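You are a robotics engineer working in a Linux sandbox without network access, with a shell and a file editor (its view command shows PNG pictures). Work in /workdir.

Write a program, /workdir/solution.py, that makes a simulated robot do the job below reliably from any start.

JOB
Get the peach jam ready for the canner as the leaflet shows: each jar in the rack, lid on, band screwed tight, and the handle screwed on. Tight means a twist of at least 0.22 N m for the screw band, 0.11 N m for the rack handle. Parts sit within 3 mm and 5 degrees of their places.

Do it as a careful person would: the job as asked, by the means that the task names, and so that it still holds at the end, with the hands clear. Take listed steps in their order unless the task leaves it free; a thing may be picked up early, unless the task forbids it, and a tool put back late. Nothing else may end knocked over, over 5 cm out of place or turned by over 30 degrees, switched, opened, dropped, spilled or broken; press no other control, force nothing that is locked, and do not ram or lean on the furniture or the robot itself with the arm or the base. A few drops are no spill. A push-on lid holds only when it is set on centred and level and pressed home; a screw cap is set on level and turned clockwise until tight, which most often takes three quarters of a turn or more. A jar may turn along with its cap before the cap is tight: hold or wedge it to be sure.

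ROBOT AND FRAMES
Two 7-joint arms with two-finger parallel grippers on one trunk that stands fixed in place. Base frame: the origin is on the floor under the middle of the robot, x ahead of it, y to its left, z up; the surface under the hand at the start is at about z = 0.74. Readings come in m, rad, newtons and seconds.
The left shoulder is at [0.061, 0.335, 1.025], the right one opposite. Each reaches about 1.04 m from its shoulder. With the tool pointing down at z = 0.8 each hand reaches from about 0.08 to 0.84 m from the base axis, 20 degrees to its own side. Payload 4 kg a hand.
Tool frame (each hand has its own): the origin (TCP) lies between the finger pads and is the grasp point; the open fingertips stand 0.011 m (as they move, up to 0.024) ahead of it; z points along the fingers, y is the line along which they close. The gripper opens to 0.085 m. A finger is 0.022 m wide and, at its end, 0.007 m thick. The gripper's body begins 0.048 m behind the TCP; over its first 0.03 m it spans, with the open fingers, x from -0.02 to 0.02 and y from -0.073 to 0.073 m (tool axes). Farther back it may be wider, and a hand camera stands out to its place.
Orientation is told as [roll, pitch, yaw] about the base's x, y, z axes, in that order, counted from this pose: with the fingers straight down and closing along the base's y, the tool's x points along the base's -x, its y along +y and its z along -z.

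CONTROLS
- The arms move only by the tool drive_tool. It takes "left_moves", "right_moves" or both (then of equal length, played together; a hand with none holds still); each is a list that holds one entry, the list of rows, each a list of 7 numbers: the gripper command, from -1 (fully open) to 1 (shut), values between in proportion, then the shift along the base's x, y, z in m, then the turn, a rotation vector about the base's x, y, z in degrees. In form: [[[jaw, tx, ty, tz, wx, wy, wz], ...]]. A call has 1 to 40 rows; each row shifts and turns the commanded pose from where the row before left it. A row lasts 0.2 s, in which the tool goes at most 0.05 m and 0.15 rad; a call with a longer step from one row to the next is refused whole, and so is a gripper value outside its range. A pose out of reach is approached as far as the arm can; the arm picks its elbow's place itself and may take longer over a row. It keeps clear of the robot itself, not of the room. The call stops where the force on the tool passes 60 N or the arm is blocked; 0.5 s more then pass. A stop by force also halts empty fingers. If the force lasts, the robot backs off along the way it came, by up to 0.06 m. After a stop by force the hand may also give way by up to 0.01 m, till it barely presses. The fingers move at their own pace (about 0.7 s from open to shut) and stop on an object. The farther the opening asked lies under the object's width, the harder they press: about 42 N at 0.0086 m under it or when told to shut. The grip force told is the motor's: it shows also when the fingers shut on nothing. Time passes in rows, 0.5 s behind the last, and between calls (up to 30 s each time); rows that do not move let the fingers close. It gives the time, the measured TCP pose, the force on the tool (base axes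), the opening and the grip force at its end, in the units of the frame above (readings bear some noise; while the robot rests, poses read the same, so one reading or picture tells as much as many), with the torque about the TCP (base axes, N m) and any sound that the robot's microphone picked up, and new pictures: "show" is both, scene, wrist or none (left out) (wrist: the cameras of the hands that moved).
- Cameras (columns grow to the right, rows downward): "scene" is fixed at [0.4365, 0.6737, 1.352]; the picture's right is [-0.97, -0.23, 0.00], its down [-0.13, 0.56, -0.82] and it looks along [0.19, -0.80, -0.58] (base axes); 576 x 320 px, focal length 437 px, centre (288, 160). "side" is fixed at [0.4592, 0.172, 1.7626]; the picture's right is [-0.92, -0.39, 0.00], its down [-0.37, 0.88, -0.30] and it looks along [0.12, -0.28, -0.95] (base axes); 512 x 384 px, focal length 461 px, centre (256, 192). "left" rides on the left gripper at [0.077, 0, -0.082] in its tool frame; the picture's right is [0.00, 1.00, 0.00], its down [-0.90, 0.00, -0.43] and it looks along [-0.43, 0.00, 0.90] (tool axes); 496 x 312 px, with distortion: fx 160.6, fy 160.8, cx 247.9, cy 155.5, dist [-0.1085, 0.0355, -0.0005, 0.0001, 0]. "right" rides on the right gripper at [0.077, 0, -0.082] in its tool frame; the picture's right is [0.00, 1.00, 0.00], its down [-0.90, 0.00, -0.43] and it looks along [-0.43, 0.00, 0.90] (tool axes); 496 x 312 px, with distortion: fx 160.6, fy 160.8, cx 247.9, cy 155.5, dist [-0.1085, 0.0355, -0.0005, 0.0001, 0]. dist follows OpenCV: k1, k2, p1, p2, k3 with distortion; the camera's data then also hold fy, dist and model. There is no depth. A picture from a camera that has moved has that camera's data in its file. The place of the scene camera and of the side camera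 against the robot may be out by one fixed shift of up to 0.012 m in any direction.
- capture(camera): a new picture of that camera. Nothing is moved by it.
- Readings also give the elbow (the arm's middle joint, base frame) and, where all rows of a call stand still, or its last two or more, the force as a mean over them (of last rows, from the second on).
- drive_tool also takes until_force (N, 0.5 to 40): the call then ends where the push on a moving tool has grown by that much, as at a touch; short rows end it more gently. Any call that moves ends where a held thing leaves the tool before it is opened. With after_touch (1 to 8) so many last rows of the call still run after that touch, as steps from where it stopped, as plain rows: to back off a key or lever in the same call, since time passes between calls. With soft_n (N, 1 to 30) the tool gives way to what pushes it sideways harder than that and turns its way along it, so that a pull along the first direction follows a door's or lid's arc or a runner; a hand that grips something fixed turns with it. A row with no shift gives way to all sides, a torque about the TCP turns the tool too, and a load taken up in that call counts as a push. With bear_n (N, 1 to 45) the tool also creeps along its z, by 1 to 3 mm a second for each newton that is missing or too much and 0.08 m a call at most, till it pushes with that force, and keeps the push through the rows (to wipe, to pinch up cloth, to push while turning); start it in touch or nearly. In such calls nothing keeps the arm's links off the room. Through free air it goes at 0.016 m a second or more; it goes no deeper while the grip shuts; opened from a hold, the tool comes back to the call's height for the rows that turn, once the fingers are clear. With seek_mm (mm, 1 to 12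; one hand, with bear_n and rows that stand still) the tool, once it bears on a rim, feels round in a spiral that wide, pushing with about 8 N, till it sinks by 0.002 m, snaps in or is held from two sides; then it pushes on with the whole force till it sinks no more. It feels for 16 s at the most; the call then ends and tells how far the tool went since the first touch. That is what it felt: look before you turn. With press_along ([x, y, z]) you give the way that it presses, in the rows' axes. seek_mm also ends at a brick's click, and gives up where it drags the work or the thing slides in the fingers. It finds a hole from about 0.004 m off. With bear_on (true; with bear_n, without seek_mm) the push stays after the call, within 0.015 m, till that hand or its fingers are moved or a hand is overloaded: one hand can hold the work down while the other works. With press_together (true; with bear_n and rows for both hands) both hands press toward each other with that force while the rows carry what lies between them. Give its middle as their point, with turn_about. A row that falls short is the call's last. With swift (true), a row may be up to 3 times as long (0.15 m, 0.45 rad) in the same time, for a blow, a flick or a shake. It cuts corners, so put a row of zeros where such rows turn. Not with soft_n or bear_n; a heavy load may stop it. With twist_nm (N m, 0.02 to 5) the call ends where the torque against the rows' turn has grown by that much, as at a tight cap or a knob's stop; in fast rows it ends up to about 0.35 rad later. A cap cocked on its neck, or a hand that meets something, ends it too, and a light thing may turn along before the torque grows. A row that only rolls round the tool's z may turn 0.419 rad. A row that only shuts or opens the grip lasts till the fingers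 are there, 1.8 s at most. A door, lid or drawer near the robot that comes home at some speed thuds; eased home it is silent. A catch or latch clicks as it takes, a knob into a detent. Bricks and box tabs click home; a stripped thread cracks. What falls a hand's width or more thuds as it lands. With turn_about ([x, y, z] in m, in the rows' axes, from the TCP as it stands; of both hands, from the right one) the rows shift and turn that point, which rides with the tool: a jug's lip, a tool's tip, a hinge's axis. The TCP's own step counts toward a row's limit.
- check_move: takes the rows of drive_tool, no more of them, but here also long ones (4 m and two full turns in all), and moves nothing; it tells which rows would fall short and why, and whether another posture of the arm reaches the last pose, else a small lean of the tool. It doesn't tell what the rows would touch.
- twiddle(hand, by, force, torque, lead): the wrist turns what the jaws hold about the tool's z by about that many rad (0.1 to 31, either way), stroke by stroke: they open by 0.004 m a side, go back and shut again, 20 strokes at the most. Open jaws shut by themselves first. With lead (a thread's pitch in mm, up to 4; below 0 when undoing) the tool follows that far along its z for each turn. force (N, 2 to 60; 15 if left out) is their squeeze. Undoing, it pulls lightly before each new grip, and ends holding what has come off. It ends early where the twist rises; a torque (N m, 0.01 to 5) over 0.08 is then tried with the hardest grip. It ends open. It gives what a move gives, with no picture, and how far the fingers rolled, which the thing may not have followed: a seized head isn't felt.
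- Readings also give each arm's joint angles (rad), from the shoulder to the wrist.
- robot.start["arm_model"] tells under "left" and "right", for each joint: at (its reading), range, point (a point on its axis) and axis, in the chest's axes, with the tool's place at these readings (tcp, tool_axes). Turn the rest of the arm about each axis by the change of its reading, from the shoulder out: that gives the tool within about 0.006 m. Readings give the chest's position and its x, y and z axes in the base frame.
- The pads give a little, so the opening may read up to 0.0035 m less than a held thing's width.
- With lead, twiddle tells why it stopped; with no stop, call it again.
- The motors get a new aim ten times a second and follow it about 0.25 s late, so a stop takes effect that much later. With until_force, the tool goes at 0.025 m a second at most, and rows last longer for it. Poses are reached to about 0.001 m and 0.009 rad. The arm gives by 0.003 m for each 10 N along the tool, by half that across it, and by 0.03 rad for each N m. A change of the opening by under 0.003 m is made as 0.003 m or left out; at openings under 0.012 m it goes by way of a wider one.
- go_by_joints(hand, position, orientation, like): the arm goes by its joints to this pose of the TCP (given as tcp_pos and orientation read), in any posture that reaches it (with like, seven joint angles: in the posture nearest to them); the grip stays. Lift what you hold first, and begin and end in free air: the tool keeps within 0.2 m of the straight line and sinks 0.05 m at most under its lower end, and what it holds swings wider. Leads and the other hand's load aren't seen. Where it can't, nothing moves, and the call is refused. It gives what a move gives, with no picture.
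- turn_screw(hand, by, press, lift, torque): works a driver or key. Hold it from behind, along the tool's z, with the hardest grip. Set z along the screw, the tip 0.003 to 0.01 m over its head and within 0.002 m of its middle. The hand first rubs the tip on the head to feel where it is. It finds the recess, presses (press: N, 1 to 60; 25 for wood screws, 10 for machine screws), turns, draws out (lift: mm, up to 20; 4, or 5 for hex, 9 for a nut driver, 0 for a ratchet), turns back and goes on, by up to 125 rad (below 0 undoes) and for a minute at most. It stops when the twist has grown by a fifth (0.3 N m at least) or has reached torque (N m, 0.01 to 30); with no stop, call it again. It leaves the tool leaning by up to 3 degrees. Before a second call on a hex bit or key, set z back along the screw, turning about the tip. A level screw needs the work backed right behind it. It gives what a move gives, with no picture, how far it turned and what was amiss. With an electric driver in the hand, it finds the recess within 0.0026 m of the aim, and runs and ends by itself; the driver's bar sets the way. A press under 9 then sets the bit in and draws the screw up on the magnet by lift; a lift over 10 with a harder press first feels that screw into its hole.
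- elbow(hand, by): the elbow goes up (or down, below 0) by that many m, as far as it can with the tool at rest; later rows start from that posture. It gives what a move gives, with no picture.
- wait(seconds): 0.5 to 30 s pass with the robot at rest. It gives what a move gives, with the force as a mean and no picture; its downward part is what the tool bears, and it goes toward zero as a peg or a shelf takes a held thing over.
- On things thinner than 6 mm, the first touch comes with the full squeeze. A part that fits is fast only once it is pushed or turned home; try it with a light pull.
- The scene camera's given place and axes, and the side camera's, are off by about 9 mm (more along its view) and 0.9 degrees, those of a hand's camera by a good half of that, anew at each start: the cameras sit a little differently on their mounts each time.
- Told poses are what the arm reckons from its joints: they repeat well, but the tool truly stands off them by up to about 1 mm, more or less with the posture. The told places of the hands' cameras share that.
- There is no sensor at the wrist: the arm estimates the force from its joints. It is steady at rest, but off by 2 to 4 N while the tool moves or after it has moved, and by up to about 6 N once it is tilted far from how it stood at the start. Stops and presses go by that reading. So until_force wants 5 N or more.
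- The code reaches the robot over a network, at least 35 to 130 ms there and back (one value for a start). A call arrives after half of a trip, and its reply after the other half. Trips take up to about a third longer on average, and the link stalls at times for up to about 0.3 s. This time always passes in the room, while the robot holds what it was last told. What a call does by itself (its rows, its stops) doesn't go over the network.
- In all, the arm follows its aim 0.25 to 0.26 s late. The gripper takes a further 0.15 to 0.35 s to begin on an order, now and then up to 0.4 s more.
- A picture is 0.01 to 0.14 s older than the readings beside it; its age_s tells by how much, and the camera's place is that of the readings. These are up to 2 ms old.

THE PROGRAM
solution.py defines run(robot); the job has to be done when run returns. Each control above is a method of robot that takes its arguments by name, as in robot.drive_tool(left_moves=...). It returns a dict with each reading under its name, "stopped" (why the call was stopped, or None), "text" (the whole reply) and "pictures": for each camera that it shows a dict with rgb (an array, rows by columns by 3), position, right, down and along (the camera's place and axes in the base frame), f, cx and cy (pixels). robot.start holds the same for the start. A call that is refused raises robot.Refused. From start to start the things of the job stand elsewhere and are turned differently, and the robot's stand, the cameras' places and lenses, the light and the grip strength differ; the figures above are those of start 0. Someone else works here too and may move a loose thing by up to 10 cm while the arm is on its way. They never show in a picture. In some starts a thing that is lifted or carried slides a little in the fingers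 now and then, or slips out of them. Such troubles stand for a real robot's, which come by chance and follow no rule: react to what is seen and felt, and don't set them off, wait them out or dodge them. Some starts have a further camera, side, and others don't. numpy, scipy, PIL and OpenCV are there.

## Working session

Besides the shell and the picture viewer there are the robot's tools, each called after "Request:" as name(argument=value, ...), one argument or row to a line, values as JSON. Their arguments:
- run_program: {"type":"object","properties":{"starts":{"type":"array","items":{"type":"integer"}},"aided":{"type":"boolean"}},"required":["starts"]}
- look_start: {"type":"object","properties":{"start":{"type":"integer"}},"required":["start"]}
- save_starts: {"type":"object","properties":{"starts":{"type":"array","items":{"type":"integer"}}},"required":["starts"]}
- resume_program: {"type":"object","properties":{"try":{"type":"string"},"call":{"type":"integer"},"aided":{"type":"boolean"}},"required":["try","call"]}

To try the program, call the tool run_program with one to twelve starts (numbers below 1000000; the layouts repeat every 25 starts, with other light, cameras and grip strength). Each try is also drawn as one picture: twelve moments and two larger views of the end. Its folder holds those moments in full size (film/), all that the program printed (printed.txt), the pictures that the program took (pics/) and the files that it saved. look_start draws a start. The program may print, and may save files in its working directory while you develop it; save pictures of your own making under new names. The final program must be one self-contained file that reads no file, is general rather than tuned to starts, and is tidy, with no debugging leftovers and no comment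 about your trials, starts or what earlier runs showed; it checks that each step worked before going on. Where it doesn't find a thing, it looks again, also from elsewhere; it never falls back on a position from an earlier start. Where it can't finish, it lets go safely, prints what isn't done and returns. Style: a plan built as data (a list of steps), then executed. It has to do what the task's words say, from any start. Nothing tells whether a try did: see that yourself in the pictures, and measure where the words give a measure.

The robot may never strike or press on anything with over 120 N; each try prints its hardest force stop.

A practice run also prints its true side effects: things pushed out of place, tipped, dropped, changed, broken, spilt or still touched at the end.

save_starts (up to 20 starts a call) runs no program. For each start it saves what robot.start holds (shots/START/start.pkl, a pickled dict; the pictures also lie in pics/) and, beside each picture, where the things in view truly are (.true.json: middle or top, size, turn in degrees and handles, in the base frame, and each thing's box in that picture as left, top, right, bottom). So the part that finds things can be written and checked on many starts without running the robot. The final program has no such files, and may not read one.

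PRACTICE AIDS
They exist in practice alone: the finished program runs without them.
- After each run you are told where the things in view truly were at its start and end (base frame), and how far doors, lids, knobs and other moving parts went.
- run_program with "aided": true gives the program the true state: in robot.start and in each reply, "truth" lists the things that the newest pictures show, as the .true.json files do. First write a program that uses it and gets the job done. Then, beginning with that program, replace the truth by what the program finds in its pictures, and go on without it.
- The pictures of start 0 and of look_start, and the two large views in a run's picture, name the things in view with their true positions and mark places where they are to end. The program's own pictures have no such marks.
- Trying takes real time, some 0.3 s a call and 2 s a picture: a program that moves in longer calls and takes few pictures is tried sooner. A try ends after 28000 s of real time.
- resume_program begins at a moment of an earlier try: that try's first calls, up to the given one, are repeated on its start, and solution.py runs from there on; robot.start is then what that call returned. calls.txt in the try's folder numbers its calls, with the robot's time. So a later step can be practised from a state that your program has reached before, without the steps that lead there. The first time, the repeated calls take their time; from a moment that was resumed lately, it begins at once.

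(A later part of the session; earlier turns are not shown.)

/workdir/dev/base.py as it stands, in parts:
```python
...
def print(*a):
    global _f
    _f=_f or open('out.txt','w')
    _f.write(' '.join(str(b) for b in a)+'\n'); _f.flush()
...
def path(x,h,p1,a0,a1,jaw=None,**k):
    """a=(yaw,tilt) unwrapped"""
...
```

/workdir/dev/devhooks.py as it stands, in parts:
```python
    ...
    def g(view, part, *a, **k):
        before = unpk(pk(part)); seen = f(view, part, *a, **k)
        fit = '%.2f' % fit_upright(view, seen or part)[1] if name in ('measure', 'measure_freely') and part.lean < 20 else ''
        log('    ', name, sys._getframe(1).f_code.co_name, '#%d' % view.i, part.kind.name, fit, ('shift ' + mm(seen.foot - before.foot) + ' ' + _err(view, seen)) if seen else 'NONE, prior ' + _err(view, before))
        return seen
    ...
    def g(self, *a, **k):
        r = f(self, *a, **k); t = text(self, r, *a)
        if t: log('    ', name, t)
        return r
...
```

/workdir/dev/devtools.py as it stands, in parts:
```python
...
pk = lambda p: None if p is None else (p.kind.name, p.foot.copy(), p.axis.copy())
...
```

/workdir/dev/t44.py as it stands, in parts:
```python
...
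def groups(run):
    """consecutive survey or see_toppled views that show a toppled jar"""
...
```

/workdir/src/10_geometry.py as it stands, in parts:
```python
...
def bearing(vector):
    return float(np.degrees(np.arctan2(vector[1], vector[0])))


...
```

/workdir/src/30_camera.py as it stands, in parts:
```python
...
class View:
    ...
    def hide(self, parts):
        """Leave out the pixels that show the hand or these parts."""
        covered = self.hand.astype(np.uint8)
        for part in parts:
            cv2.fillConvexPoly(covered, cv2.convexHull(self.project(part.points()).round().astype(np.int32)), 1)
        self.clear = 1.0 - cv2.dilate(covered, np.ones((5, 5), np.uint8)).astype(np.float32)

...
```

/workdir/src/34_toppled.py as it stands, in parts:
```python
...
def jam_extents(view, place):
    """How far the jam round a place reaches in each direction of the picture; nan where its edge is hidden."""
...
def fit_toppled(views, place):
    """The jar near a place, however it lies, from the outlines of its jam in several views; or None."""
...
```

View /workdir/v/a.png

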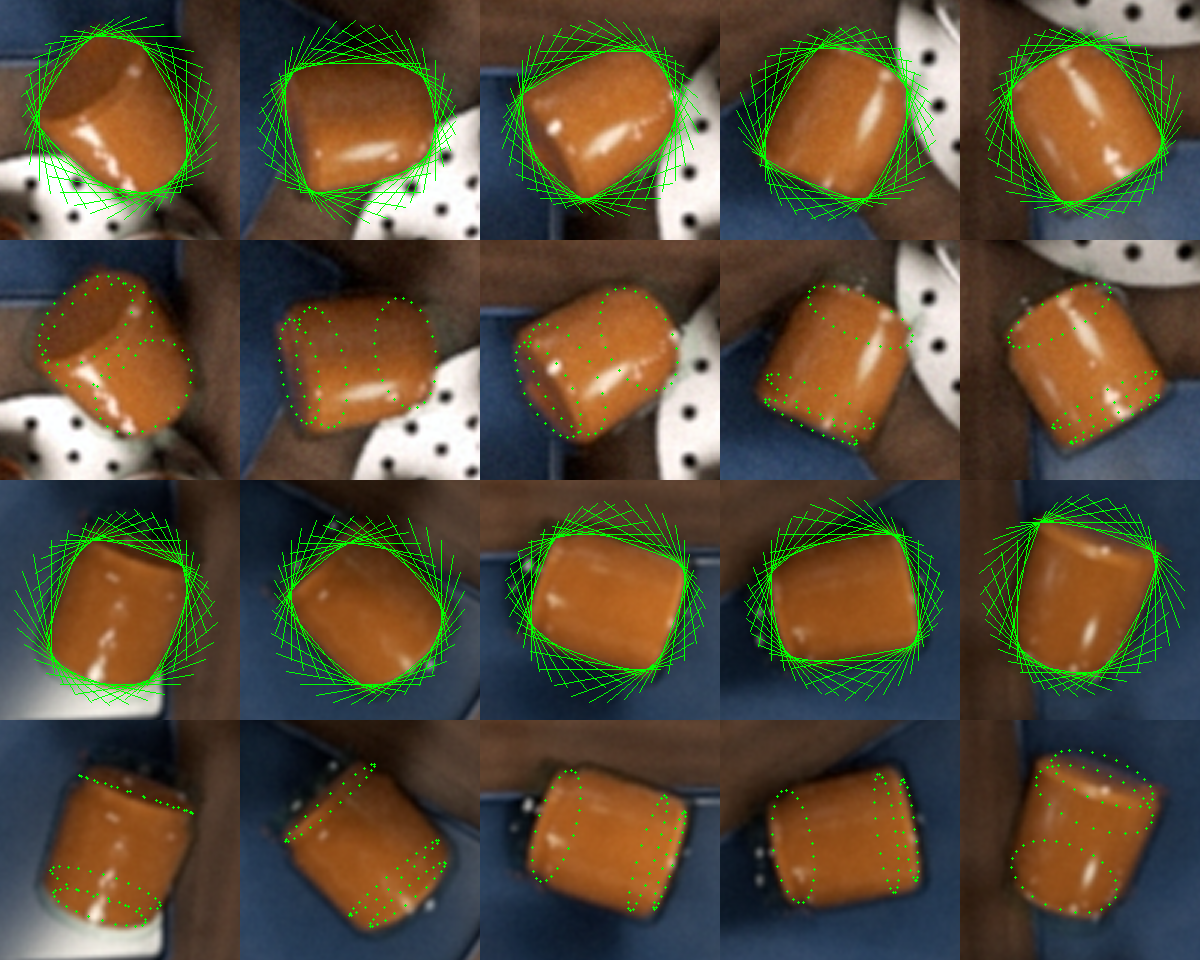

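```bash
cd /workdir; ls; wc -l src/*; cat build.sh; cat src/34_toppled.py
```

```text
build.sh
dev
mont.py
pics
runs
shots
solution.py
src
src_bak27
src_bak32
src_bak33
src_bak34
start0
v
   249 src/10_geometry.py
   229 src/15_things.py
   191 src/20_arm.py
   288 src/30_camera.py
   307 src/32_parts.py
    68 src/34_toppled.py
   180 src/40_bench.py
   241 src/50_steps.py
   186 src/52_bands.py
   146 src/53_lying.py
   210 src/54_handle.py
    58 src/60_run.py
  2353 total
#!/bin/bash
cd /workdir
case $1 in
 dev) cat src/[1-6]*.py dev/devtools.py dev/devhooks.py > solution.py;;
 final) cat src/[1-6]*.py > solution.py;;
esac
python3 -c "import runpy;runpy.run_path('/workdir/solution.py')"; rm -f out.txt


# ---------------------------------------------------------------------------
# Seeing a jar that has toppled
# ---------------------------------------------------------------------------

JAM_CIRCLES = ((0.0232, 0.006), (0.0232, 0.0447), (0.0197, 0.0534))    # radius, height over the jar's foot
JAR_MIDDLE = 0.03
COMPASS = spokes(UP, 36)[:, :2]


def is_orange(colours, least_warmth):
    return (warmth(colours) > least_warmth) & (colours[..., 0] > 1.3 * colours[..., 1]) & (colours[..., 0] > 40.0)


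def see_jam(view, scene):
    """Places on the table where a jar's worth of jam shows."""
    plan = Plan(view, view.middle(TABLE + JAR_MIDDLE), 0.32, 0.003)
    peaks = plan.peaks(plan.blurred(is_orange(plan.rgb, 0.92) & plan.clear, 0.012), 0.6, 0.03)
    return [place for place, _ in peaks if scene.is_open_table(place, margin=-Rack.RADIUS)]


def jam_extents(view, place):
    """How far the jam round a place reaches in each direction of the picture; nan where its edge is hidden."""
    near = view.project(np.array([place + radius * spokes(UP, 12) for radius in (0.006, 0.013)])).astype(np.float32)
    colours, clear = view.at_pixels(near)
    if (is_orange(colours, 0.92) & clear).mean() < 0.4:
        return np.full(len(COMPASS), np.nan)
    deep = view.rgb @ [1.0, 0.0, -1.0] > 0.5 * np.percentile(colours @ [1.0, 0.0, -1.0], 75)
    jam = (deep & is_orange(view.rgb, 0.6) & (view.clear > 0.0)).astype(np.uint8)
    labels = cv2.connectedComponents(cv2.morphologyEx(jam, cv2.MORPH_OPEN, np.ones((3, 3), np.uint8)))[1]
    hits = cv2.remap(labels.astype(np.float32), near, None, cv2.INTER_NEAREST)
    pixels = np.argwhere(np.isin(labels, hits[hits > 0.0]))
    reaches = pixels[:, ::-1] @ COMPASS.T
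    if not len(pixels):
        return np.full(len(COMPASS), np.nan)
    free = cv2.erode(view.clear, np.ones((5, 5), np.uint8), borderValue=0.0)[tuple(pixels[reaches.argmax(axis=0)].T)]
    return np.where(free > 0.0, reaches.max(axis=0), np.nan)


def fit_toppled(views, place):
    """The jar near a place, however it lies, from the outlines of its jam in several views; or None."""
    def jar_at(x):
        axis = np.sin(np.radians(x[4])) * heading(x[3]) + np.cos(np.radians(x[4])) * UP
        return Part(JAR, x[:3] - axis * JAR_MIDDLE, axis)

    def misses(x):
        jar = jar_at(x)
        points = np.vstack([jar.along(height) + radius * spokes(jar.axis, 48) for radius, height in JAM_CIRCLES])
        return np.concatenate([(view.project(points) @ COMPASS.T).max(axis=0) for view in views])[shown] - extents[shown]

    extents = np.concatenate([jam_extents(view, place) for view in views])
    shown = np.isfinite(extents)
    if shown.sum() < 1.5 * len(COMPASS):
        return None
    fits = [least_squares(misses, [*place, direction, lean], loss="cauchy", f_scale=0.7,
                          x_scale=[0.001, 0.001, 0.001, 3.0, 3.0], ftol=1e-4)
            for direction, lean in product(range(0, 360, 45), (35.0, 85.0))]
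    best = min(fits, key=lambda fit: fit.cost + 1e6 * (jar_at(fit.x).lean > 110.0))
    return jar_at(best.x) if np.median(np.abs(best.fun)) < 1.0 else None


def see_toppled_jars(views, scene):
    """The jars that show in these views besides the known ones, each with how plainly it shows."""
    places = []
    for view in scene.without_jars(views) if scene.missing(JAR) else ():
        places += [place for place in see_jam(view, scene) if all(apart(place, other) > 0.02 for other in places)]
    return [(jar, 0.7) for jar in (fit_toppled(views, place) for place in places) if jar]
```

```bash
cd /workdir; cat src/53_lying.py; cat dev/t47.py; cat dev/t44.py; cat dev/t45.py
```

```text
# ---------------------------------------------------------------------------
# Taking what lies on its side, and standing a toppled jar up
# ---------------------------------------------------------------------------

SLANT = 40.0
KNOB_THICKNESS = 0.017
KNOB_WIDTH = 0.031
STANDING_SLANTS = (50.0, 40.0, 60.0, 70.0, 80.0, 30.0)
TURNING_SLANTS = (0.0, 15.0, -15.0, 30.0, -30.0)


@dataclass
class Grasp:
    arm: Arm
    pose: Pose
    width: float

    @classmethod
    def of(cls, arm, part, way, slant=SLANT, flip=1.0, height=HANDLE.grip_height):
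        """Coming across the part this way and so far from its foot, with the fingers slanted toward the foot."""
        width = KNOB_WIDTH if height >= KNOB_MIDDLE else part.kind.width
        cos, sin = np.cos(np.radians(slant)), np.sin(np.radians(slant))
        x, z = -flip * (part.axis * cos + way * sin), way * cos - part.axis * sin
        point = part.along(height) - z * (tips_ahead(width) - (0.01 if part.kind is JAR else 0.005))
        return cls(arm, arm.pose_with(point, x, z), width)

    @classmethod
    def of_faces(cls, arm, handle, way, flip):
        """Taking the nearer half of the handle's knob by its faces."""
        point = handle.along(KNOB_MIDDLE) - way * (tips_ahead(KNOB_THICKNESS) + 0.0045)
        return cls(arm, arm.pose_with(point, np.cross(flip * handle.axis, way), way), KNOB_THICKNESS)

    def fits(self, part):
        """Whether the closing fingers meet no other piece of the part first."""
        return clearance(self.pose, self.width + 0.004, part.solids()) > 0.001


def down_across(axis):
    return unit(np.cross(axis, np.cross(axis, UP)))


def ways_across(part):
    """The directions in which the fingers may come across a part, the better ones first."""
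    if part.lean < 20.0:
        return [heading(angle) for angle in sorted(range(-120, 121, 15), key=abs)]
    return [Rotation.from_rotvec(part.axis * roll, degrees=True).apply(down_across(part.axis))
            for roll in sorted(range(-40, 41, 10), key=abs)]


def laying_pose(arm, held, laid):
    """The pose in which a part, held as it is, lies as laid, with the hand over it."""
    def frame(axis, way):
        return np.column_stack([axis, way, np.cross(axis, way)])

    axes = frame(laid.axis, down_across(laid.axis)) @ frame(held.axis, -down_across(held.axis)).T
    return arm.pose_with(laid.foot - axes @ held.foot, axes[:, 0], axes[:, 2])


class Righting(Banding):

    def is_free(self, grasp, but=(), room=0.003):
        """Whether the arm gets its open fingers to this grasp, and away again."""
        pose, opening, solids = grasp.pose, grasp.width + FINGER_ROOM, self.scene.solids(but)
        poses = (pose, pose.backed(0.025), pose.backed(0.055), pose.raised(LIFT))
        return (grasp.arm.reaches(*poses) and clearance(pose, opening, self.scene.floors()) > room / 2
                and all(clearance(pose, opening, solids) > room for pose in poses))

    def take_with(self, grasp, part):
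        arm = self.use(grasp.arm)
        arm.opening = grasp.width + FINGER_ROOM
        self.travel(arm, grasp.pose.backed(0.055))
        self.reach_round(arm, part, grasp.pose.backed(0.035 if part.kind is JAR else 0.025), grasp.pose)
        self.take(arm, part, grasp.width)

    def lay_down(self, arm, laid, pose):
        """Let the load go in this pose, in which it is as laid."""
        self.travel(arm, pose.raised(0.02))
        arm.feel(pose, beyond=0.006 if laid.kind is JAR else 0.002, force=5.0, pace=0.002)
        arm.release()
        self.scene.loose.append(laid)
        arm.go(arm.pose.backed(0.055))

    def plan_move(self, jar, goals, slants, but):
        """A grasp of a toppled jar, the goal to which it can be brought, and the pose that sets it there; or None."""
        def is_clear(arm, pose):
            return (pose.to_base(hand_points(JAR.opening))[:, 2].min() > TRAY_RIM
                    and self.is_free(Grasp(arm, pose, JAR.width), but, room=0.005))

        goals = [goal for goal in goals if room_around(goal.points(), self.scene.solids(but), 0.006) >= 0.006]
        for arm, way, slant, flip in product(self.arms_for(jar.foot), ways_across(jar), slants, (1.0, -1.0)):
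            grasp = Grasp.of(arm, jar, way, slant, flip, JAR_MIDDLE)
            held = jar.in_tool(grasp.pose)
            yaws = sorted(arm.yaws, key=lambda yaw: abs(yaw - grasp.pose.yaw))
            for goal in goals if is_clear(arm, grasp.pose) else ():
                poses = [laying_pose(arm, held, goal)] if goal.lean else [held.upright_at(goal.foot, y) for y in yaws]
                pose = next((pose for pose in poses if is_clear(arm, pose)), None)
                if pose:
                    return grasp, goal, pose
        return None

    def plan_righting(self, jar):
        """A move that stands a toppled jar on the tray, or else one that lays it so that it can be; or None."""
        stands = [Part(JAR, foot) for foot in self.scene.stands]
        move = self.plan_move(jar, stands, STANDING_SLANTS, [jar])
        for direction, stand in product((180.0, 135.0, 225.0, 90.0, 270.0), stands):
            laid = Part(JAR, stand.along(JAR.width / 2) - JAR_MIDDLE * heading(direction), heading(direction))
            if move is None and self.plan_move(laid, stands, STANDING_SLANTS[:2], [jar]):
                move = self.plan_move(jar, [laid], TURNING_SLANTS, [jar])
        return move

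    def see_toppled(self, jar):
        """A toppled jar, measured from close by and from several sides."""
        scene, middle = self.scene, jar.along(JAR_MIDDLE)
        arm = self.use(self.arms_for(middle)[0])
        arm.opening = MAX_OPENING
        views = [self.look_from(arm, looking_at(middle, yaw * arm.sign, tilt, 0.19))
                 for yaw, tilt in ((270.0, 0.0), (210.0, -5.0), (180.0, STRAIGHT_DOWN), (150.0, -5.0), (90.0, 0.0))]
        scene.loose.remove(jar)
        seen = fit_toppled(scene.without_jars(views), middle)
        if seen is None:
            raise Trouble("the toppled jar is not where it was")
        scene.loose.append(seen)
        return seen

    def stand_up(self, jar):
        """Stand a toppled jar on the tray, if there is room to do so."""
        for _ in range(3):
            jar = self.see_toppled(jar)
            move = self.plan_righting(jar)
            if move is None:
                return
            grasp, laid, pose = move
            self.take_with(grasp, jar)
            self.lay_down(grasp.arm, laid, pose)
            if laid not in self.scene.toppled():
                return
            jar = laid

    def place_jar(self, slot):
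        scene = self.scene
        scene.stands = scene.stands or [jar.foot for jar in scene.parts(JAR)]
        for jar in scene.toppled():
            self.stand_up(jar)
        self.fill(slot, JAR)
from t44 import *
import sys
G_=fit_toppled.__globals__; ls=G_['least_squares']; F=[]
def spy(*a,**k): r=ls(*a,**k); F.append(r); return r
G_['least_squares']=spy
for run in sys.argv[1:]:
    seen={}
    for k,G,t,others in groups(run):
        key=(k,t['centre'][0]); seen[key]=seen.get(key,0)+1
        if seen[key]>3: continue
        c=np.array(t['centre']); V=[mk(d) for d in G]; sc=job_at(G[-1]).scene
        for v in V: v.hide(others)
        spots=[s for v in V for s in see_jam(v,sc)]; near=[s for s in spots if apart(s,c)<0.03]
        F.clear(); t0=time.time(); jar=fit_toppled(V,near[0] if near else c+0.004)
        if not F: print(run,k,c,'too few'); continue
        ax=lambda f: np.sin(np.radians(f.x[4]))*heading(f.x[3])+np.cos(np.radians(f.x[4]))*UP
        ok=[f for f in F if ax(f)[2]>-0.34]; b=min(ok,key=lambda f:f.cost); o=min([f.cost for f in ok if angle_between(ax(f),ax(b))>30] or [np.inf])
        print(run[4:],k[0],c,t['tilt'],'spots %d/%d'%(len(near),len(spots)),'n',len(b.fun),'err',mm(b.x[:3]-c),'az %.0f lean %.0f'%(bearing(ax(b)),angle_between(ax(b),UP)),'med %.2f'%np.median(abs(b.fun)),'other x%.2f'%(o/b.cost),'%.1fs'%(time.time()-t0), '' if jar else 'REJECTED')
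from t30 import *
def groups(run):
    """consecutive survey or see_toppled views that show a toppled jar"""
    D=load(run); out=[]; cur=[]; kind=None
    for d in D:
        k='close' if 'see_toppled' in d['tag'] else 'survey' if ('survey' in d['tag'] or 'find_board' in d['tag']) else None
        if k!=kind or (k=='close' and len(cur)==5):
            if cur and kind: out.append((kind,cur))
            cur=[]; kind=k
        cur.append(d)
    if cur and kind: out.append((kind,cur))
    res=[]
    for k,G in out:
        T={tuple(t['centre']):t for d in G for t in things(d,'jar') if 'tray' not in t['name'] and t['centre'][2]>0.7}
        for t in T.values():
            if t['tilt']>10: res.append((k,G,t,[tpart(JAR,u) for u in T.values() if u['tilt']<=10]))
    return res
def draw(v,c3,jar,half=30,k=4):
    c=v.project(c3).round().astype(int); im=overlay(v,[],centre=c3,half=half,k=k)
    if jar:
        for r,h in JAM_CIRCLES:
            for u in v.project(jar.along(h)+r*spokes(jar.axis,24)): cv2.circle(im,tuple(((u-c+half)*k).round().astype(int).tolist()),1,(0,255,0),-1)
    m=cv2.warpAffine((is_orange(v.rgb,0.92)*200+55*v.clear).astype(np.uint8),np.array([[k,0,-(c[0]-half)*k],[0,k,-(c[1]-half)*k]],float),(2*half*k,)*2,flags=cv2.INTER_NEAREST)
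    return [im,m]
if __name__=='__main__':
    ims=[]
    for run,pos in (('037_start153',0.501),('037_start164',0.675)):
        k,G,t,others=[g for g in groups(run) if g[2]['centre'][0]==pos and g[0]=='survey'][0]
        c=np.array(t['centre']); n=0
        for d in G:
            v=mk(d); v.hide(others); e=jam_extents(v,c); u=v.project(c)
            if 20<u[0]<476 and 20<u[1]<260 and d['side']=='left' and n<6: n+=1; ims+=draw(v,c,None); print(d['i'],np.isfinite(e).sum(),end=' | ')
        print()
    save('a',ims,6)
from t44 import *
import t30, itertools
AZ={0.688:36,0.501:90,0.674:166,0.738:94,0.769:134,0.675:140}
GS=[]
for run in ('035_start162','037_start153','037_start162','037_start164'):
    seen=collections.Counter() if False else {}
    for k,G,t,others in groups(run):
        key=(k,t['centre'][0]); seen[key]=seen.get(key,0)+1
        if seen[key]>3 or t['centre'][0] not in AZ: continue
        c=np.array(t['centre']); V=[mk(d) for d in G]
        for v in V: v.hide(others)
        V=[v for v in V if np.isfinite(jam_extents(v,c)).any()]
        GS.append((run,k,t,c,V))
print([(g[1][0],g[2]['centre'][0],len(g[4])) for g in GS])
def variant(name):
    if name=='cur': return is_jam0
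    if name=='w8': return lambda c:(warmth(c)>0.8)&(c[...,0]>1.35*c[...,1])&(c[...,0]>40)
    kind,a,b=name
    def f(c):
        wood=np.median(c[...,0]-c[...,2],where=None) if False else None
        chroma=c[...,0]-c[...,2]; strong=is_jam0(c)
        ref=cv2.dilate(cv2.blur(chroma*strong,(5,5)),np.ones((21,21),np.uint8))
        return (chroma>a*ref)&(ref>40)&(warmth(c)>b)&(c[...,0]>1.2*c[...,1])
    return f
is_jam0=is_jam
for name in ('cur','w8',('c',0.5,0.6),('c',0.6,0.5),('c',0.4,0.7)):
    jam_extents.__globals__['is_jam']=variant(name)
    E=[[jam_extents(v,g[3]) for v in g[4]] for g in GS]
    keys=sorted(AZ)
    def res(x):
        C=((x[0],x[1]),(x[0],x[2]),(x[3],x[4])); out=[]
        for g,e in zip(GS,E):
            az=x[5+keys.index(g[2]['centre'][0])]; L=np.radians(g[2]['tilt']); ax=np.sin(L)*heading(az)+np.cos(L)*UP; p=Part(JAR,g[3]-ax*0.031,ax)
            pts=np.vstack([p.along(h)+r*spokes(ax,48) for r,h in C])
            for v,ee in zip(g[4],e):
                m=((v.project(pts)@COMPASS.T).max(axis=0)-ee); out.append(m[np.isfinite(m)])
        return np.concatenate(out)
    r=least_squares(res,[0.0244,0.005,0.046,0.0215,0.0535,*[AZ[k] for k in keys]],loss='cauchy',f_scale=1.0,x_scale=[0.001]*5+[3]*len(keys))
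    print(name,(r.x[:5]*1e3).round(1),r.x[5:].round(),len(r.fun),np.percentile(r.fun,[5,25,50,75,95]).round(2))
```

```bash
cd /workdir; ./build.sh dev; cd dev; cat t30.py | head -60; time python3 t47.py 035_start162 $(cd ../runs; ls -d 037_* 038_*) 2>&1 | tail -70
```

```text
from lib import *
for _f in sorted(glob.glob('/workdir/src/[45]*.py')): exec(compile(open(_f).read(), _f, 'exec'))
src=open('/workdir/dev/devtools.py').read().replace("_out = open('out.txt', 'w')","").replace("def log(","def _log(")
exec(src)
class R: start={s+'_'+k:v for s,g in (('left',1),('right',-1)) for k,v in (('joint angles',[0.]*7),('tcp_pos',[.47,.48*g,.96]),('orientation',[0,0,2.967*g]),('width',.085))}
def job_at(d):
    j=Job(R()); restore_state(j,d['state']); return j
if __name__=='__main__':
  for run in ['029_start5','029_start16','029_start19','029_start15','029_start12','027_start4','027_start20']:
    for d in [d for d in load(run) if d['tag'].startswith('see_held_handle')][::2]:
        j=job_at(d); arm=j.right if d['side']=='right' else j.left; h=held(d)
        out=[]
        for yaw in arm.yaws:
            p=h.upright_at(at_height(j.scene.rack.centre,HANDLE.seat),yaw)
            if arm.overreach(p)==0 and abs(arm.wrist_angle(p))<160: out.append('%d:%.0f/%.0f'%(yaw,1e3*min(clearance(p.raised(u),HANDLE.opening,j.scene.solids(),0.012) for u in (0,.02,.045)),arm.wrist_bend(p)))
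        print(run,d['i'],round(p.tilt),' '.join(out))
  for p,j6 in ((Pose(np.array([0.47,-0.48,0.96]),-170),1.1),(Pose(np.array([0.5907,-0.0069,0.93]),-223.1,52.9),2.04),(Pose(np.array([0.7157,0.1832,0.8884]),-150,-30),0.9),(Pose(np.array([0.5678,-0.1123,0.8321]),-264,44),0.9)):
    print(j.right.wrist_bend(p),np.degrees(j6))
start153 s [0.674 0.309 0.771] 83 spots 7/18 n 260 err [1.8 -0.8 0.2] az 166 lean 85 med 0.53 other x1.42 1.3s 
start153 s [0.501 0.302 0.772] 90 spots 3/18 n 206 err [-0.2 -1.7 1.3] az 78 lean 91 med 0.48 other x1.30 1.3s 
start153 s [0.674 0.309 0.771] 83 spots 6/18 n 252 err [1.6 -0.8 0.8] az 168 lean 84 med 0.47 other x1.46 1.6s 
start153 s [0.501 0.302 0.772] 90 spots 5/18 n 244 err [-0.7 -1.9 1.9] az 81 lean 92 med 0.54 other x1.38 1.9s 
start153 c [0.674 0.309 0.771] 83 spots 5/13 n 180 err [1.9 -0.7 1.7] az 166 lean 84 med 0.34 other x2.15 0.9s 
start153 c [0.501 0.302 0.772] 90 spots 3/13 n 83 err [-0.2 -4.6 4.1] az -55 lean 50 med 0.83 other x1.03 0.8s 
start153 c [0.501 0.302 0.772] 90 spots 5/6 n 163 err [-2.3 -1.7 0.2] az 79 lean 89 med 0.84 other x1.14 1.0s 
start162 s [0.738 0.239 0.767] 90 spots 5/11 n 180 err [-0.8 -0.2 2.1] az 94 lean 87 med 0.47 other x1.33 1.3s 
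start162 c [0.738 0.239 0.767] 90 spots 5/10 n 180 err [-0.3 0.0 2.8] az 95 lean 90 med 0.41 other x1.91 0.7s 
start164 s [0.769 0.455 0.768] 90 spots 3/5 n 140 err [0.5 -1.5 1.9] az 133 lean 94 med 0.36 other x2.09 1.2s 
start164 c [0.769 0.455 0.768] 90 spots 5/8 n 180 err [0.4 -0.7 3.2] az 134 lean 94 med 0.36 other x2.19 0.6s 
start164 s [0.675 0.412 0.772] 90 spots 7/8 n 226 err [1.4 -1.5 1.2] az 137 lean 94 med 0.44 other x1.36 1.6s 
start164 s [0.675 0.412 0.772] 90 spots 6/8 n 205 err [1.2 -1.8 0.6] az 137 lean 95 med 0.46 other x1.39 1.7s 
start164 s [0.675 0.412 0.772] 90 spots 7/8 n 242 err [1.4 -1.2 0.4] az 138 lean 94 med 0.52 other x1.42 1.6s 
start164 c [0.675 0.412 0.772] 90 spots 5/7 n 180 err [1.0 -1.3 0.9] az 138 lean 89 med 0.47 other x1.63 0.7s 
start178 s [0.512 0.285 0.773] 88 spots 3/10 n 176 err [1.0 2.4 0.6] az 71 lean 92 med 0.49 other x1.07 1.7s 
start178 c [0.512 0.285 0.773] 88 spots 5/5 n 180 err [0.5 -0.1 -0.3] az -109 lean 82 med 0.64 other x1.31 1.0s 
start178 s [0.513 0.334 0.772] 90 spots 5/12 n 216 err [-0.4 0.4 -0.9] az -122 lean 80 med 0.84 other x1.03 1.4s 
start178 c [0.513 0.334 0.772] 90 spots 5/6 n 180 err [0.3 -0.1 -0.2] az -128 lean 86 med 0.61 other x1.23 1.1s 
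start178 s [0.584 0.391 0.772] 90 spots 5/12 n 199 err [0.3 0.2 1.0] az 104 lean 90 med 0.64 other x1.04 1.5s 
start178 c [0.584 0.391 0.772] 90 spots 5/8 n 180 err [-0.1 0.1 -0.7] az 105 lean 85 med 0.59 other x1.19 0.8s 
start178 s [0.624 0.238 0.773] 110 spots 7/13 n 260 err [-0.3 0.2 1.1] az -56 lean 108 med 0.55 other x1.40 1.3s 
start178 c [0.624 0.238 0.773] 110 spots 5/8 n 180 err [-2.1 2.9 0.6] az 122 lean 62 med 0.77 other x1.51 0.9s 
start178 s [0.598 0.302 0.775] 180 spots 6/14 n 255 err [-1.5 1.2 7.4] az -45 lean 16 med 1.16 other x1.14 1.6s REJECTED
start178 s [0.598 0.302 0.775] 180 spots 4/10 n 168 err [-0.1 1.6 8.5] az -84 lean 17 med 0.99 other x1.31 1.4s 
start178 c [0.598 0.302 0.775] 180 spots 5/6 n 180 err [-0.5 0.5 12.3] az 9 lean 6 med 0.54 other x2.47 0.8s 
start178 s [0.603 0.305 0.775] 180 spots 4/9 n 216 err [0.6 1.5 6.9] az -95 lean 26 med 1.09 other x1.10 1.4s REJECTED
038_start178 close [0.603 0.305 0.775] too few
start178 s [0.603 0.305 0.775] 180 spots 5/10 n 221 err [-0.5 0.5 8.2] az -57 lean 16 med 1.05 other x1.37 1.5s REJECTED
start178 c [0.603 0.305 0.775] 180 spots 5/7 n 180 err [0.1 -0.1 11.9] az 3 lean 7 med 0.59 other x2.38 0.9s 
start178 s [0.604 0.304 0.775] 180 spots 6/12 n 269 err [-0.1 1.2 7.0] az -68 lean 17 med 1.29 other x1.26 1.4s REJECTED
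start178 c [0.604 0.304 0.775] 180 spots 5/7 n 180 err [-0.1 0.3 12.9] az 4 lean 7 med 0.68 other x2.34 0.9s 
start180 s [0.498 0.272 0.773] 88 spots 3/11 n 172 err [-1.2 -0.2 0.2] az 102 lean 90 med 0.53 other x1.11 1.5s 
start180 c [0.498 0.272 0.773] 88 spots 5/7 n 180 err [-0.5 -0.2 0.7] az 101 lean 87 med 0.78 other x1.16 0.7s 
start180 s [0.426 0.309 0.771] 83 spots 4/13 n 160 err [0.1 -1.4 0.3] az -32 lean 92 med 0.51 other x1.38 1.3s 
start180 c [0.426 0.309 0.771] 83 spots 5/6 n 180 err [-1.0 -0.2 2.0] az -37 lean 81 med 0.46 other x2.20 0.8s 
start180 s [0.534 0.263 0.771] 90 spots 7/15 n 246 err [-1.3 0.2 1.3] az 133 lean 93 med 0.79 other x1.04 1.8s 
start180 c [0.534 0.263 0.771] 90 spots 5/8 n 180 err [-0.5 -0.6 0.0] az 132 lean 88 med 0.58 other x1.29 0.8s 
start180 s [0.588 0.207 0.772] 90 spots 7/14 n 296 err [-0.2 -0.3 0.5] az 130 lean 90 med 0.76 other x1.13 1.6s 
start180 c [0.588 0.207 0.772] 90 spots 5/5 n 180 err [-0.1 -0.5 -0.7] az 128 lean 88 med 0.60 other x1.29 0.9s 
start180 s [0.618 0.19  0.772] 90 spots 8/16 n 290 err [-0.1 -1.2 1.9] az 72 lean 91 med 0.55 other x1.30 1.5s 
start180 c [0.618 0.19  0.772] 90 spots 5/6 n 180 err [-0.4 -1.2 -0.2] az 72 lean 88 med 0.75 other x1.00 0.8s 
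start180 s [0.593 0.253 0.775] 180 spots 4/9 n 144 err [-1.3 -0.5 8.9] az -6 lean 11 med 0.80 other x1.36 0.9s 
start180 s [0.593 0.253 0.775] 180 spots 5/15 n 207 err [-1.4 2.0 8.6] az -52 lean 15 med 0.80 other x1.14 1.6s 
start180 s [0.593 0.253 0.775] 180 spots 5/14 n 235 err [-0.1 0.5 4.6] az -93 lean 14 med 1.28 other x1.19 1.4s REJECTED
038_start180 close [0.593 0.253 0.775] too few
start180 c [0.593 0.253 0.775] 180 spots 5/9 n 180 err [-0.9 0.2 11.3] az 22 lean 7 med 0.69 other x2.36 0.7s 
start180 s [0.594 0.25  0.775] 180 spots 4/8 n 136 err [-1.9 -0.3 9.2] az 2 lean 13 med 0.76 other x1.65 1.0s 
start187 s [0.546 0.245 0.772] 90 spots 6/10 n 204 err [-0.9 0.1 1.3] az 113 lean 84 med 0.66 other x1.06 1.2s 
start187 c [0.546 0.245 0.772] 90 spots 5/7 n 179 err [0.3 -0.4 1.3] az 113 lean 85 med 0.41 other x1.55 0.7s 
start187 s [0.572 0.177 0.772] 90 spots 8/13 n 337 err [-0.8 -0.4 2.0] az 114 lean 91 med 0.65 other x1.04 1.6s 
start187 c [0.572 0.177 0.772] 90 spots 5/5 n 180 err [0.9 -0.7 0.7] az 115 lean 88 med 0.38 other x1.47 0.8s 
start187 s [0.514 0.083 0.768] 90 spots 6/9 n 203 err [-3.0 -1.5 1.4] az -16 lean 92 med 0.67 other x1.17 1.6s 
start187 c [0.514 0.083 0.768] 90 spots 5/5 n 180 err [-0.5 -1.4 1.4] az -12 lean 92 med 0.38 other x1.68 0.8s 
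start187 c [0.56  0.152 0.772] 90 spots 5/5 n 180 err [1.2 -1.1 0.2] az -179 lean 87 med 0.43 other x1.91 0.8s 
start187 s [0.591 0.27  0.773] 87 spots 7/12 n 293 err [0.1 -0.3 1.0] az 56 lean 87 med 0.65 other x1.09 1.9s 
start187 c [0.591 0.27  0.773] 87 spots 5/8 n 180 err [0.4 -0.8 -0.1] az 56 lean 87 med 0.39 other x1.62 0.9s 
start187 s [0.601 0.249 0.772] 90 spots 9/13 n 294 err [-0.4 -0.5 1.1] az 115 lean 88 med 0.67 other x1.08 1.6s 
start187 c [0.601 0.249 0.772] 90 spots 5/8 n 180 err [0.2 -0.9 0.5] az 115 lean 88 med 0.41 other x1.68 0.8s 
start187 s [0.67  0.226 0.771] 90 spots 8/11 n 280 err [0.6 -1.0 1.5] az 57 lean 85 med 0.61 other x1.09 1.6s 
start187 c [0.67  0.226 0.771] 90 spots 5/6 n 180 err [0.7 -1.3 1.0] az 57 lean 90 med 0.48 other x1.57 0.8s 
start189 s [0.589 0.3   0.772] 90 spots 7/8 n 305 err [0.0 -1.0 1.6] az 115 lean 92 med 0.53 other x1.30 1.6s 
start189 c [0.589 0.3   0.772] 90 spots 5/6 n 180 err [-0.7 -0.7 1.6] az 115 lean 87 med 0.41 other x1.59 0.8s 
start189 s [0.68  0.298 0.771] 90 spots 7/8 n 238 err [2.4 0.6 3.3] az -162 lean 97 med 1.03 other x1.07 2.1s REJECTED
start189 c [0.68  0.298 0.771] 90 spots 5/5 n 180 err [0.4 0.0 0.7] az -162 lean 88 med 0.53 other x1.59 0.9s 
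start189 s [0.652 0.408 0.772] 90 spots 7/8 n 230 err [2.1 1.1 0.5] az -168 lean 91 med 0.82 other x1.00 1.6s 
start189 c [0.652 0.408 0.772] 90 spots 5/6 n 180 err [1.1 0.7 0.5] az -168 lean 88 med 0.53 other x1.48 0.7s 
start189 s [0.773 0.279 0.771] 105 spots 4/5 n 194 err [0.7 -0.7 1.5] az 41 lean 101 med 0.39 other x1.58 1.4s 
start189 c [0.773 0.279 0.771] 105 spots 5/6 n 180 err [0.4 -0.5 1.2] az 42 lean 105 med 0.46 other x1.58 0.9s 
start189 c [0.608 0.305 0.771] 90 spots 5/6 n 180 err [-0.1 -0.0 0.8] az 179 lean 86 med 0.52 other x1.62 1.0s 
real	1m42.178s
user	1m39.992s
sys	0m0.716s
```

```bash
cd /workdir/dev; cat > t50.py <<'EOF'
from t44 import *
import pickle as pk, os
runs=['035_start162']+sorted(os.path.basename(p) for p in glob.glob('../runs/03[78]_*'))
GS=[]
for run in runs:
    seen={}
    for k,G,t,others in groups(run):
        if k!='close': continue
        key=(k,t['centre'][0]); seen[key]=seen.get(key,0)+1
        if seen[key]>2: continue
        c=np.array(t['centre']); V=[mk(d) for d in G]
        for v in V: v.hide(others)
        E=[jam_extents(v,c) for v in V]
        if np.isfinite(E).sum()<100: continue
        jar=fit_toppled(V,c)
        az=bearing(jar.axis) if jar else 0.
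        if t['centre'][0]==0.624: az=-56
        if t['centre'][0]==0.618: az=72
        for v in V: pass
        GS.append(dict(run=run,c=c,tilt=t['tilt'],az=az,V=V,E=E))
        print(run,c,t['tilt'],round(az))
pk.dump([{**g,'V':[v.__dict__ for v in g['V']]} for g in GS],open('/tmp/gs.pkl','wb'))
EOF
python3 t50.py | tail -40; sed -n 1,110p ../src/30_camera.py
```

```text
037_start153 [0.674 0.309 0.771] 83 166
037_start153 [0.501 0.302 0.772] 90 79
037_start162 [0.738 0.239 0.767] 90 95
037_start164 [0.769 0.455 0.768] 90 134
037_start164 [0.675 0.412 0.772] 90 138
038_start178 [0.512 0.285 0.773] 88 -109
038_start178 [0.513 0.334 0.772] 90 -127
038_start178 [0.584 0.391 0.772] 90 105
038_start178 [0.624 0.238 0.773] 110 -56
038_start178 [0.598 0.302 0.775] 180 20
038_start178 [0.603 0.305 0.775] 180 13
038_start178 [0.604 0.304 0.775] 180 16
038_start180 [0.498 0.272 0.773] 88 101
038_start180 [0.426 0.309 0.771] 83 -37
038_start180 [0.534 0.263 0.771] 90 132
038_start180 [0.588 0.207 0.772] 90 128
038_start180 [0.618 0.19  0.772] 90 72
038_start180 [0.593 0.253 0.775] 180 37
038_start187 [0.546 0.245 0.772] 90 113
038_start187 [0.572 0.177 0.772] 90 115
038_start187 [0.514 0.083 0.768] 90 -12
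038_start187 [0.56  0.152 0.772] 90 -179
038_start187 [0.591 0.27  0.773] 87 56
038_start187 [0.601 0.249 0.772] 90 115
038_start187 [0.67  0.226 0.771] 90 57
038_start189 [0.589 0.3   0.772] 90 115
038_start189 [0.68  0.298 0.771] 90 -162
038_start189 [0.652 0.408 0.772] 90 -168
038_start189 [0.773 0.279 0.771] 105 42
038_start189 [0.608 0.305 0.771] 90 179


# ---------------------------------------------------------------------------
# Pictures of the hands' cameras
# ---------------------------------------------------------------------------

FAINT = 0.06


def contrast(change, colour):
    """A change of colour as a share of the brightness, with mere shading counted less than a change of hue."""
    hue = unit(colour + 1.0)
    shading = hue * (change * hue).sum(axis=-1, keepdims=True)
    return (change - 0.7 * shading) / (colour.mean(axis=-1, keepdims=True) + 30.0)


def warmth(colour):
    """About 0.1 for metal and paper, 0.4 for wood and over 1 for jam."""
    return np.log((colour[..., 0] + 8.0) / (colour[..., 2] + 8.0))


@lru_cache(maxsize=4)
def pixel_rays(lens, rows, columns):
    """The ray of each pixel, in the camera's frame."""
    fx, fy, cx, cy, *distortion = lens
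    pixels = np.stack(np.meshgrid(np.arange(columns), np.arange(rows)), axis=-1).reshape(-1, 1, 2).astype(float)
    matrix = np.array([[fx, 0.0, cx], [0.0, fy, cy], [0.0, 0.0, 1.0]])
    flat = cv2.undistortPointsIter(pixels, matrix, np.array(distortion), None, None, (cv2.TERM_CRITERIA_COUNT, 20, 0.0))
    return np.dstack([flat.reshape(rows, columns, 2), np.ones((rows, columns))]).astype(np.float32)


def camera_in_tool(mount):
    """The camera's place and axes in the tool's frame; mount is its shift and turn from where it should be."""
    return CAMERA_PLACE + CAMERA_AXES @ mount[:3], CAMERA_AXES @ Rotation.from_rotvec(mount[3:]).as_matrix()


@lru_cache(maxsize=32)
def hand_outline(lens, rows, columns, mount, opening):
    """The pixels that show the hand itself."""
    place, axes = camera_in_tool(np.array(mount))
    inverse = 1.0 / (pixel_rays(lens, rows, columns) @ axes.T.astype(np.float32) + 1e-9)
    covered = np.zeros((rows, columns), bool)
    for span in gripper_spans(opening):
        low, high = [(span[:, end] - place).astype(np.float32) * inverse for end in (0, 1)]
        covered |= np.maximum(np.minimum(low, high).max(axis=2), 0.0) < np.maximum(low, high).min(axis=2)
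    return covered


class View:
    """A picture, and the place from which it was taken."""

    def __init__(self, picture, pose, opening, mount, cast):
        self.lens = (picture["f"], picture["fy"], picture["cx"] - 0.5, picture["cy"] - 0.5, *picture["dist"])
        self.rgb = (picture["rgb"] * np.exp(cast * np.array([-0.5, 0.0, 0.5]))).astype(np.float32)
        self.pose = pose
        self.remount(mount)
        self.hand = hand_outline(self.lens, *self.rgb.shape[:2], tuple(mount), round(opening, 3))
        self.hide([])

    def remount(self, mount):
        place, axes = camera_in_tool(mount)
        self.place, self.axes = self.pose.to_base(place), self.pose.axes @ axes

    def hide(self, parts):
        """Leave out the pixels that show the hand or these parts."""
        covered = self.hand.astype(np.uint8)
        for part in parts:
            cv2.fillConvexPoly(covered, cv2.convexHull(self.project(part.points()).round().astype(np.int32)), 1)
        self.clear = 1.0 - cv2.dilate(covered, np.ones((5, 5), np.uint8)).astype(np.float32)

    def project(self, points):
        fx, fy, cx, cy, k1, k2, p1, p2, k3 = self.lens
        local = (points - self.place) @ self.axes
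        x, y = [np.clip(local[..., k] / np.maximum(local[..., 2], 1e-4), -4.0, 4.0) for k in (0, 1)]
        square = x * x + y * y
        gain = 1.0 + square * (k1 + square * (k2 + square * k3))
        return np.stack([cx + fx * (x * gain + 2.0 * p1 * x * y + p2 * (square + 2.0 * x * x)),
                         cy + fy * (y * gain + p1 * (square + 2.0 * y * y) + 2.0 * p2 * x * y)], axis=-1)

    def onto(self, point, z):
        """Where the ray through a point meets this height."""
        return self.place + (point - self.place) * (z - self.place[2]) / (point[2] - self.place[2])

    def middle(self, z):
        """The point at this height that shows in the middle of the picture."""
        return self.onto(self.place + self.axes[:, 2], z)

    def at_pixels(self, pixels):
        """The colours at a table of pixels, and which of them are in clear view."""
        pixels = pixels.astype(np.float32)
        colours = cv2.remap(self.rgb, pixels, None, cv2.INTER_CUBIC, borderMode=cv2.BORDER_REPLICATE)
        return np.maximum(colours, 0.0), cv2.remap(self.clear, pixels, None, cv2.INTER_LINEAR) > 0.99

    def sample(self, points):
        return self.at_pixels(self.project(points))

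    def edges_near(self, points, tangents, span):
        """For each point of a curve: the edge within span pixels of it, its normal, and how plain it is."""
        pixels = self.project(points)
        normals = unit(self.project(points + 1e-4 * tangents) - pixels) @ [[0.0, 1.0], [-1.0, 0.0]]
        offsets = np.arange(-span - 1.0, span + 1.05, 0.1)
        colours, clear = self.at_pixels(pixels[:, None] + normals[:, None] * offsets[:, None])
        colours = cv2.GaussianBlur(colours, (0, 0), sigmaX=2.0, sigmaY=0.6)
        change = colours[:, 15:] - colours[:, :-15]
        slope = np.linalg.norm(contrast(change, colours.mean(axis=1, keepdims=True)), axis=2)
        offsets = offsets[:-15] + 0.75
        crests = np.zeros_like(slope)
        crests[:, 1:-1] = slope[:, 1:-1] * (slope[:, 1:-1] >= np.maximum(slope[:, :-2], slope[:, 2:]))
        best = (np.sqrt(crests) * np.exp(-0.5 * (offsets / span) ** 2)).argmax(axis=1)
        strength = crests[np.arange(len(best)), best] ** 2
```

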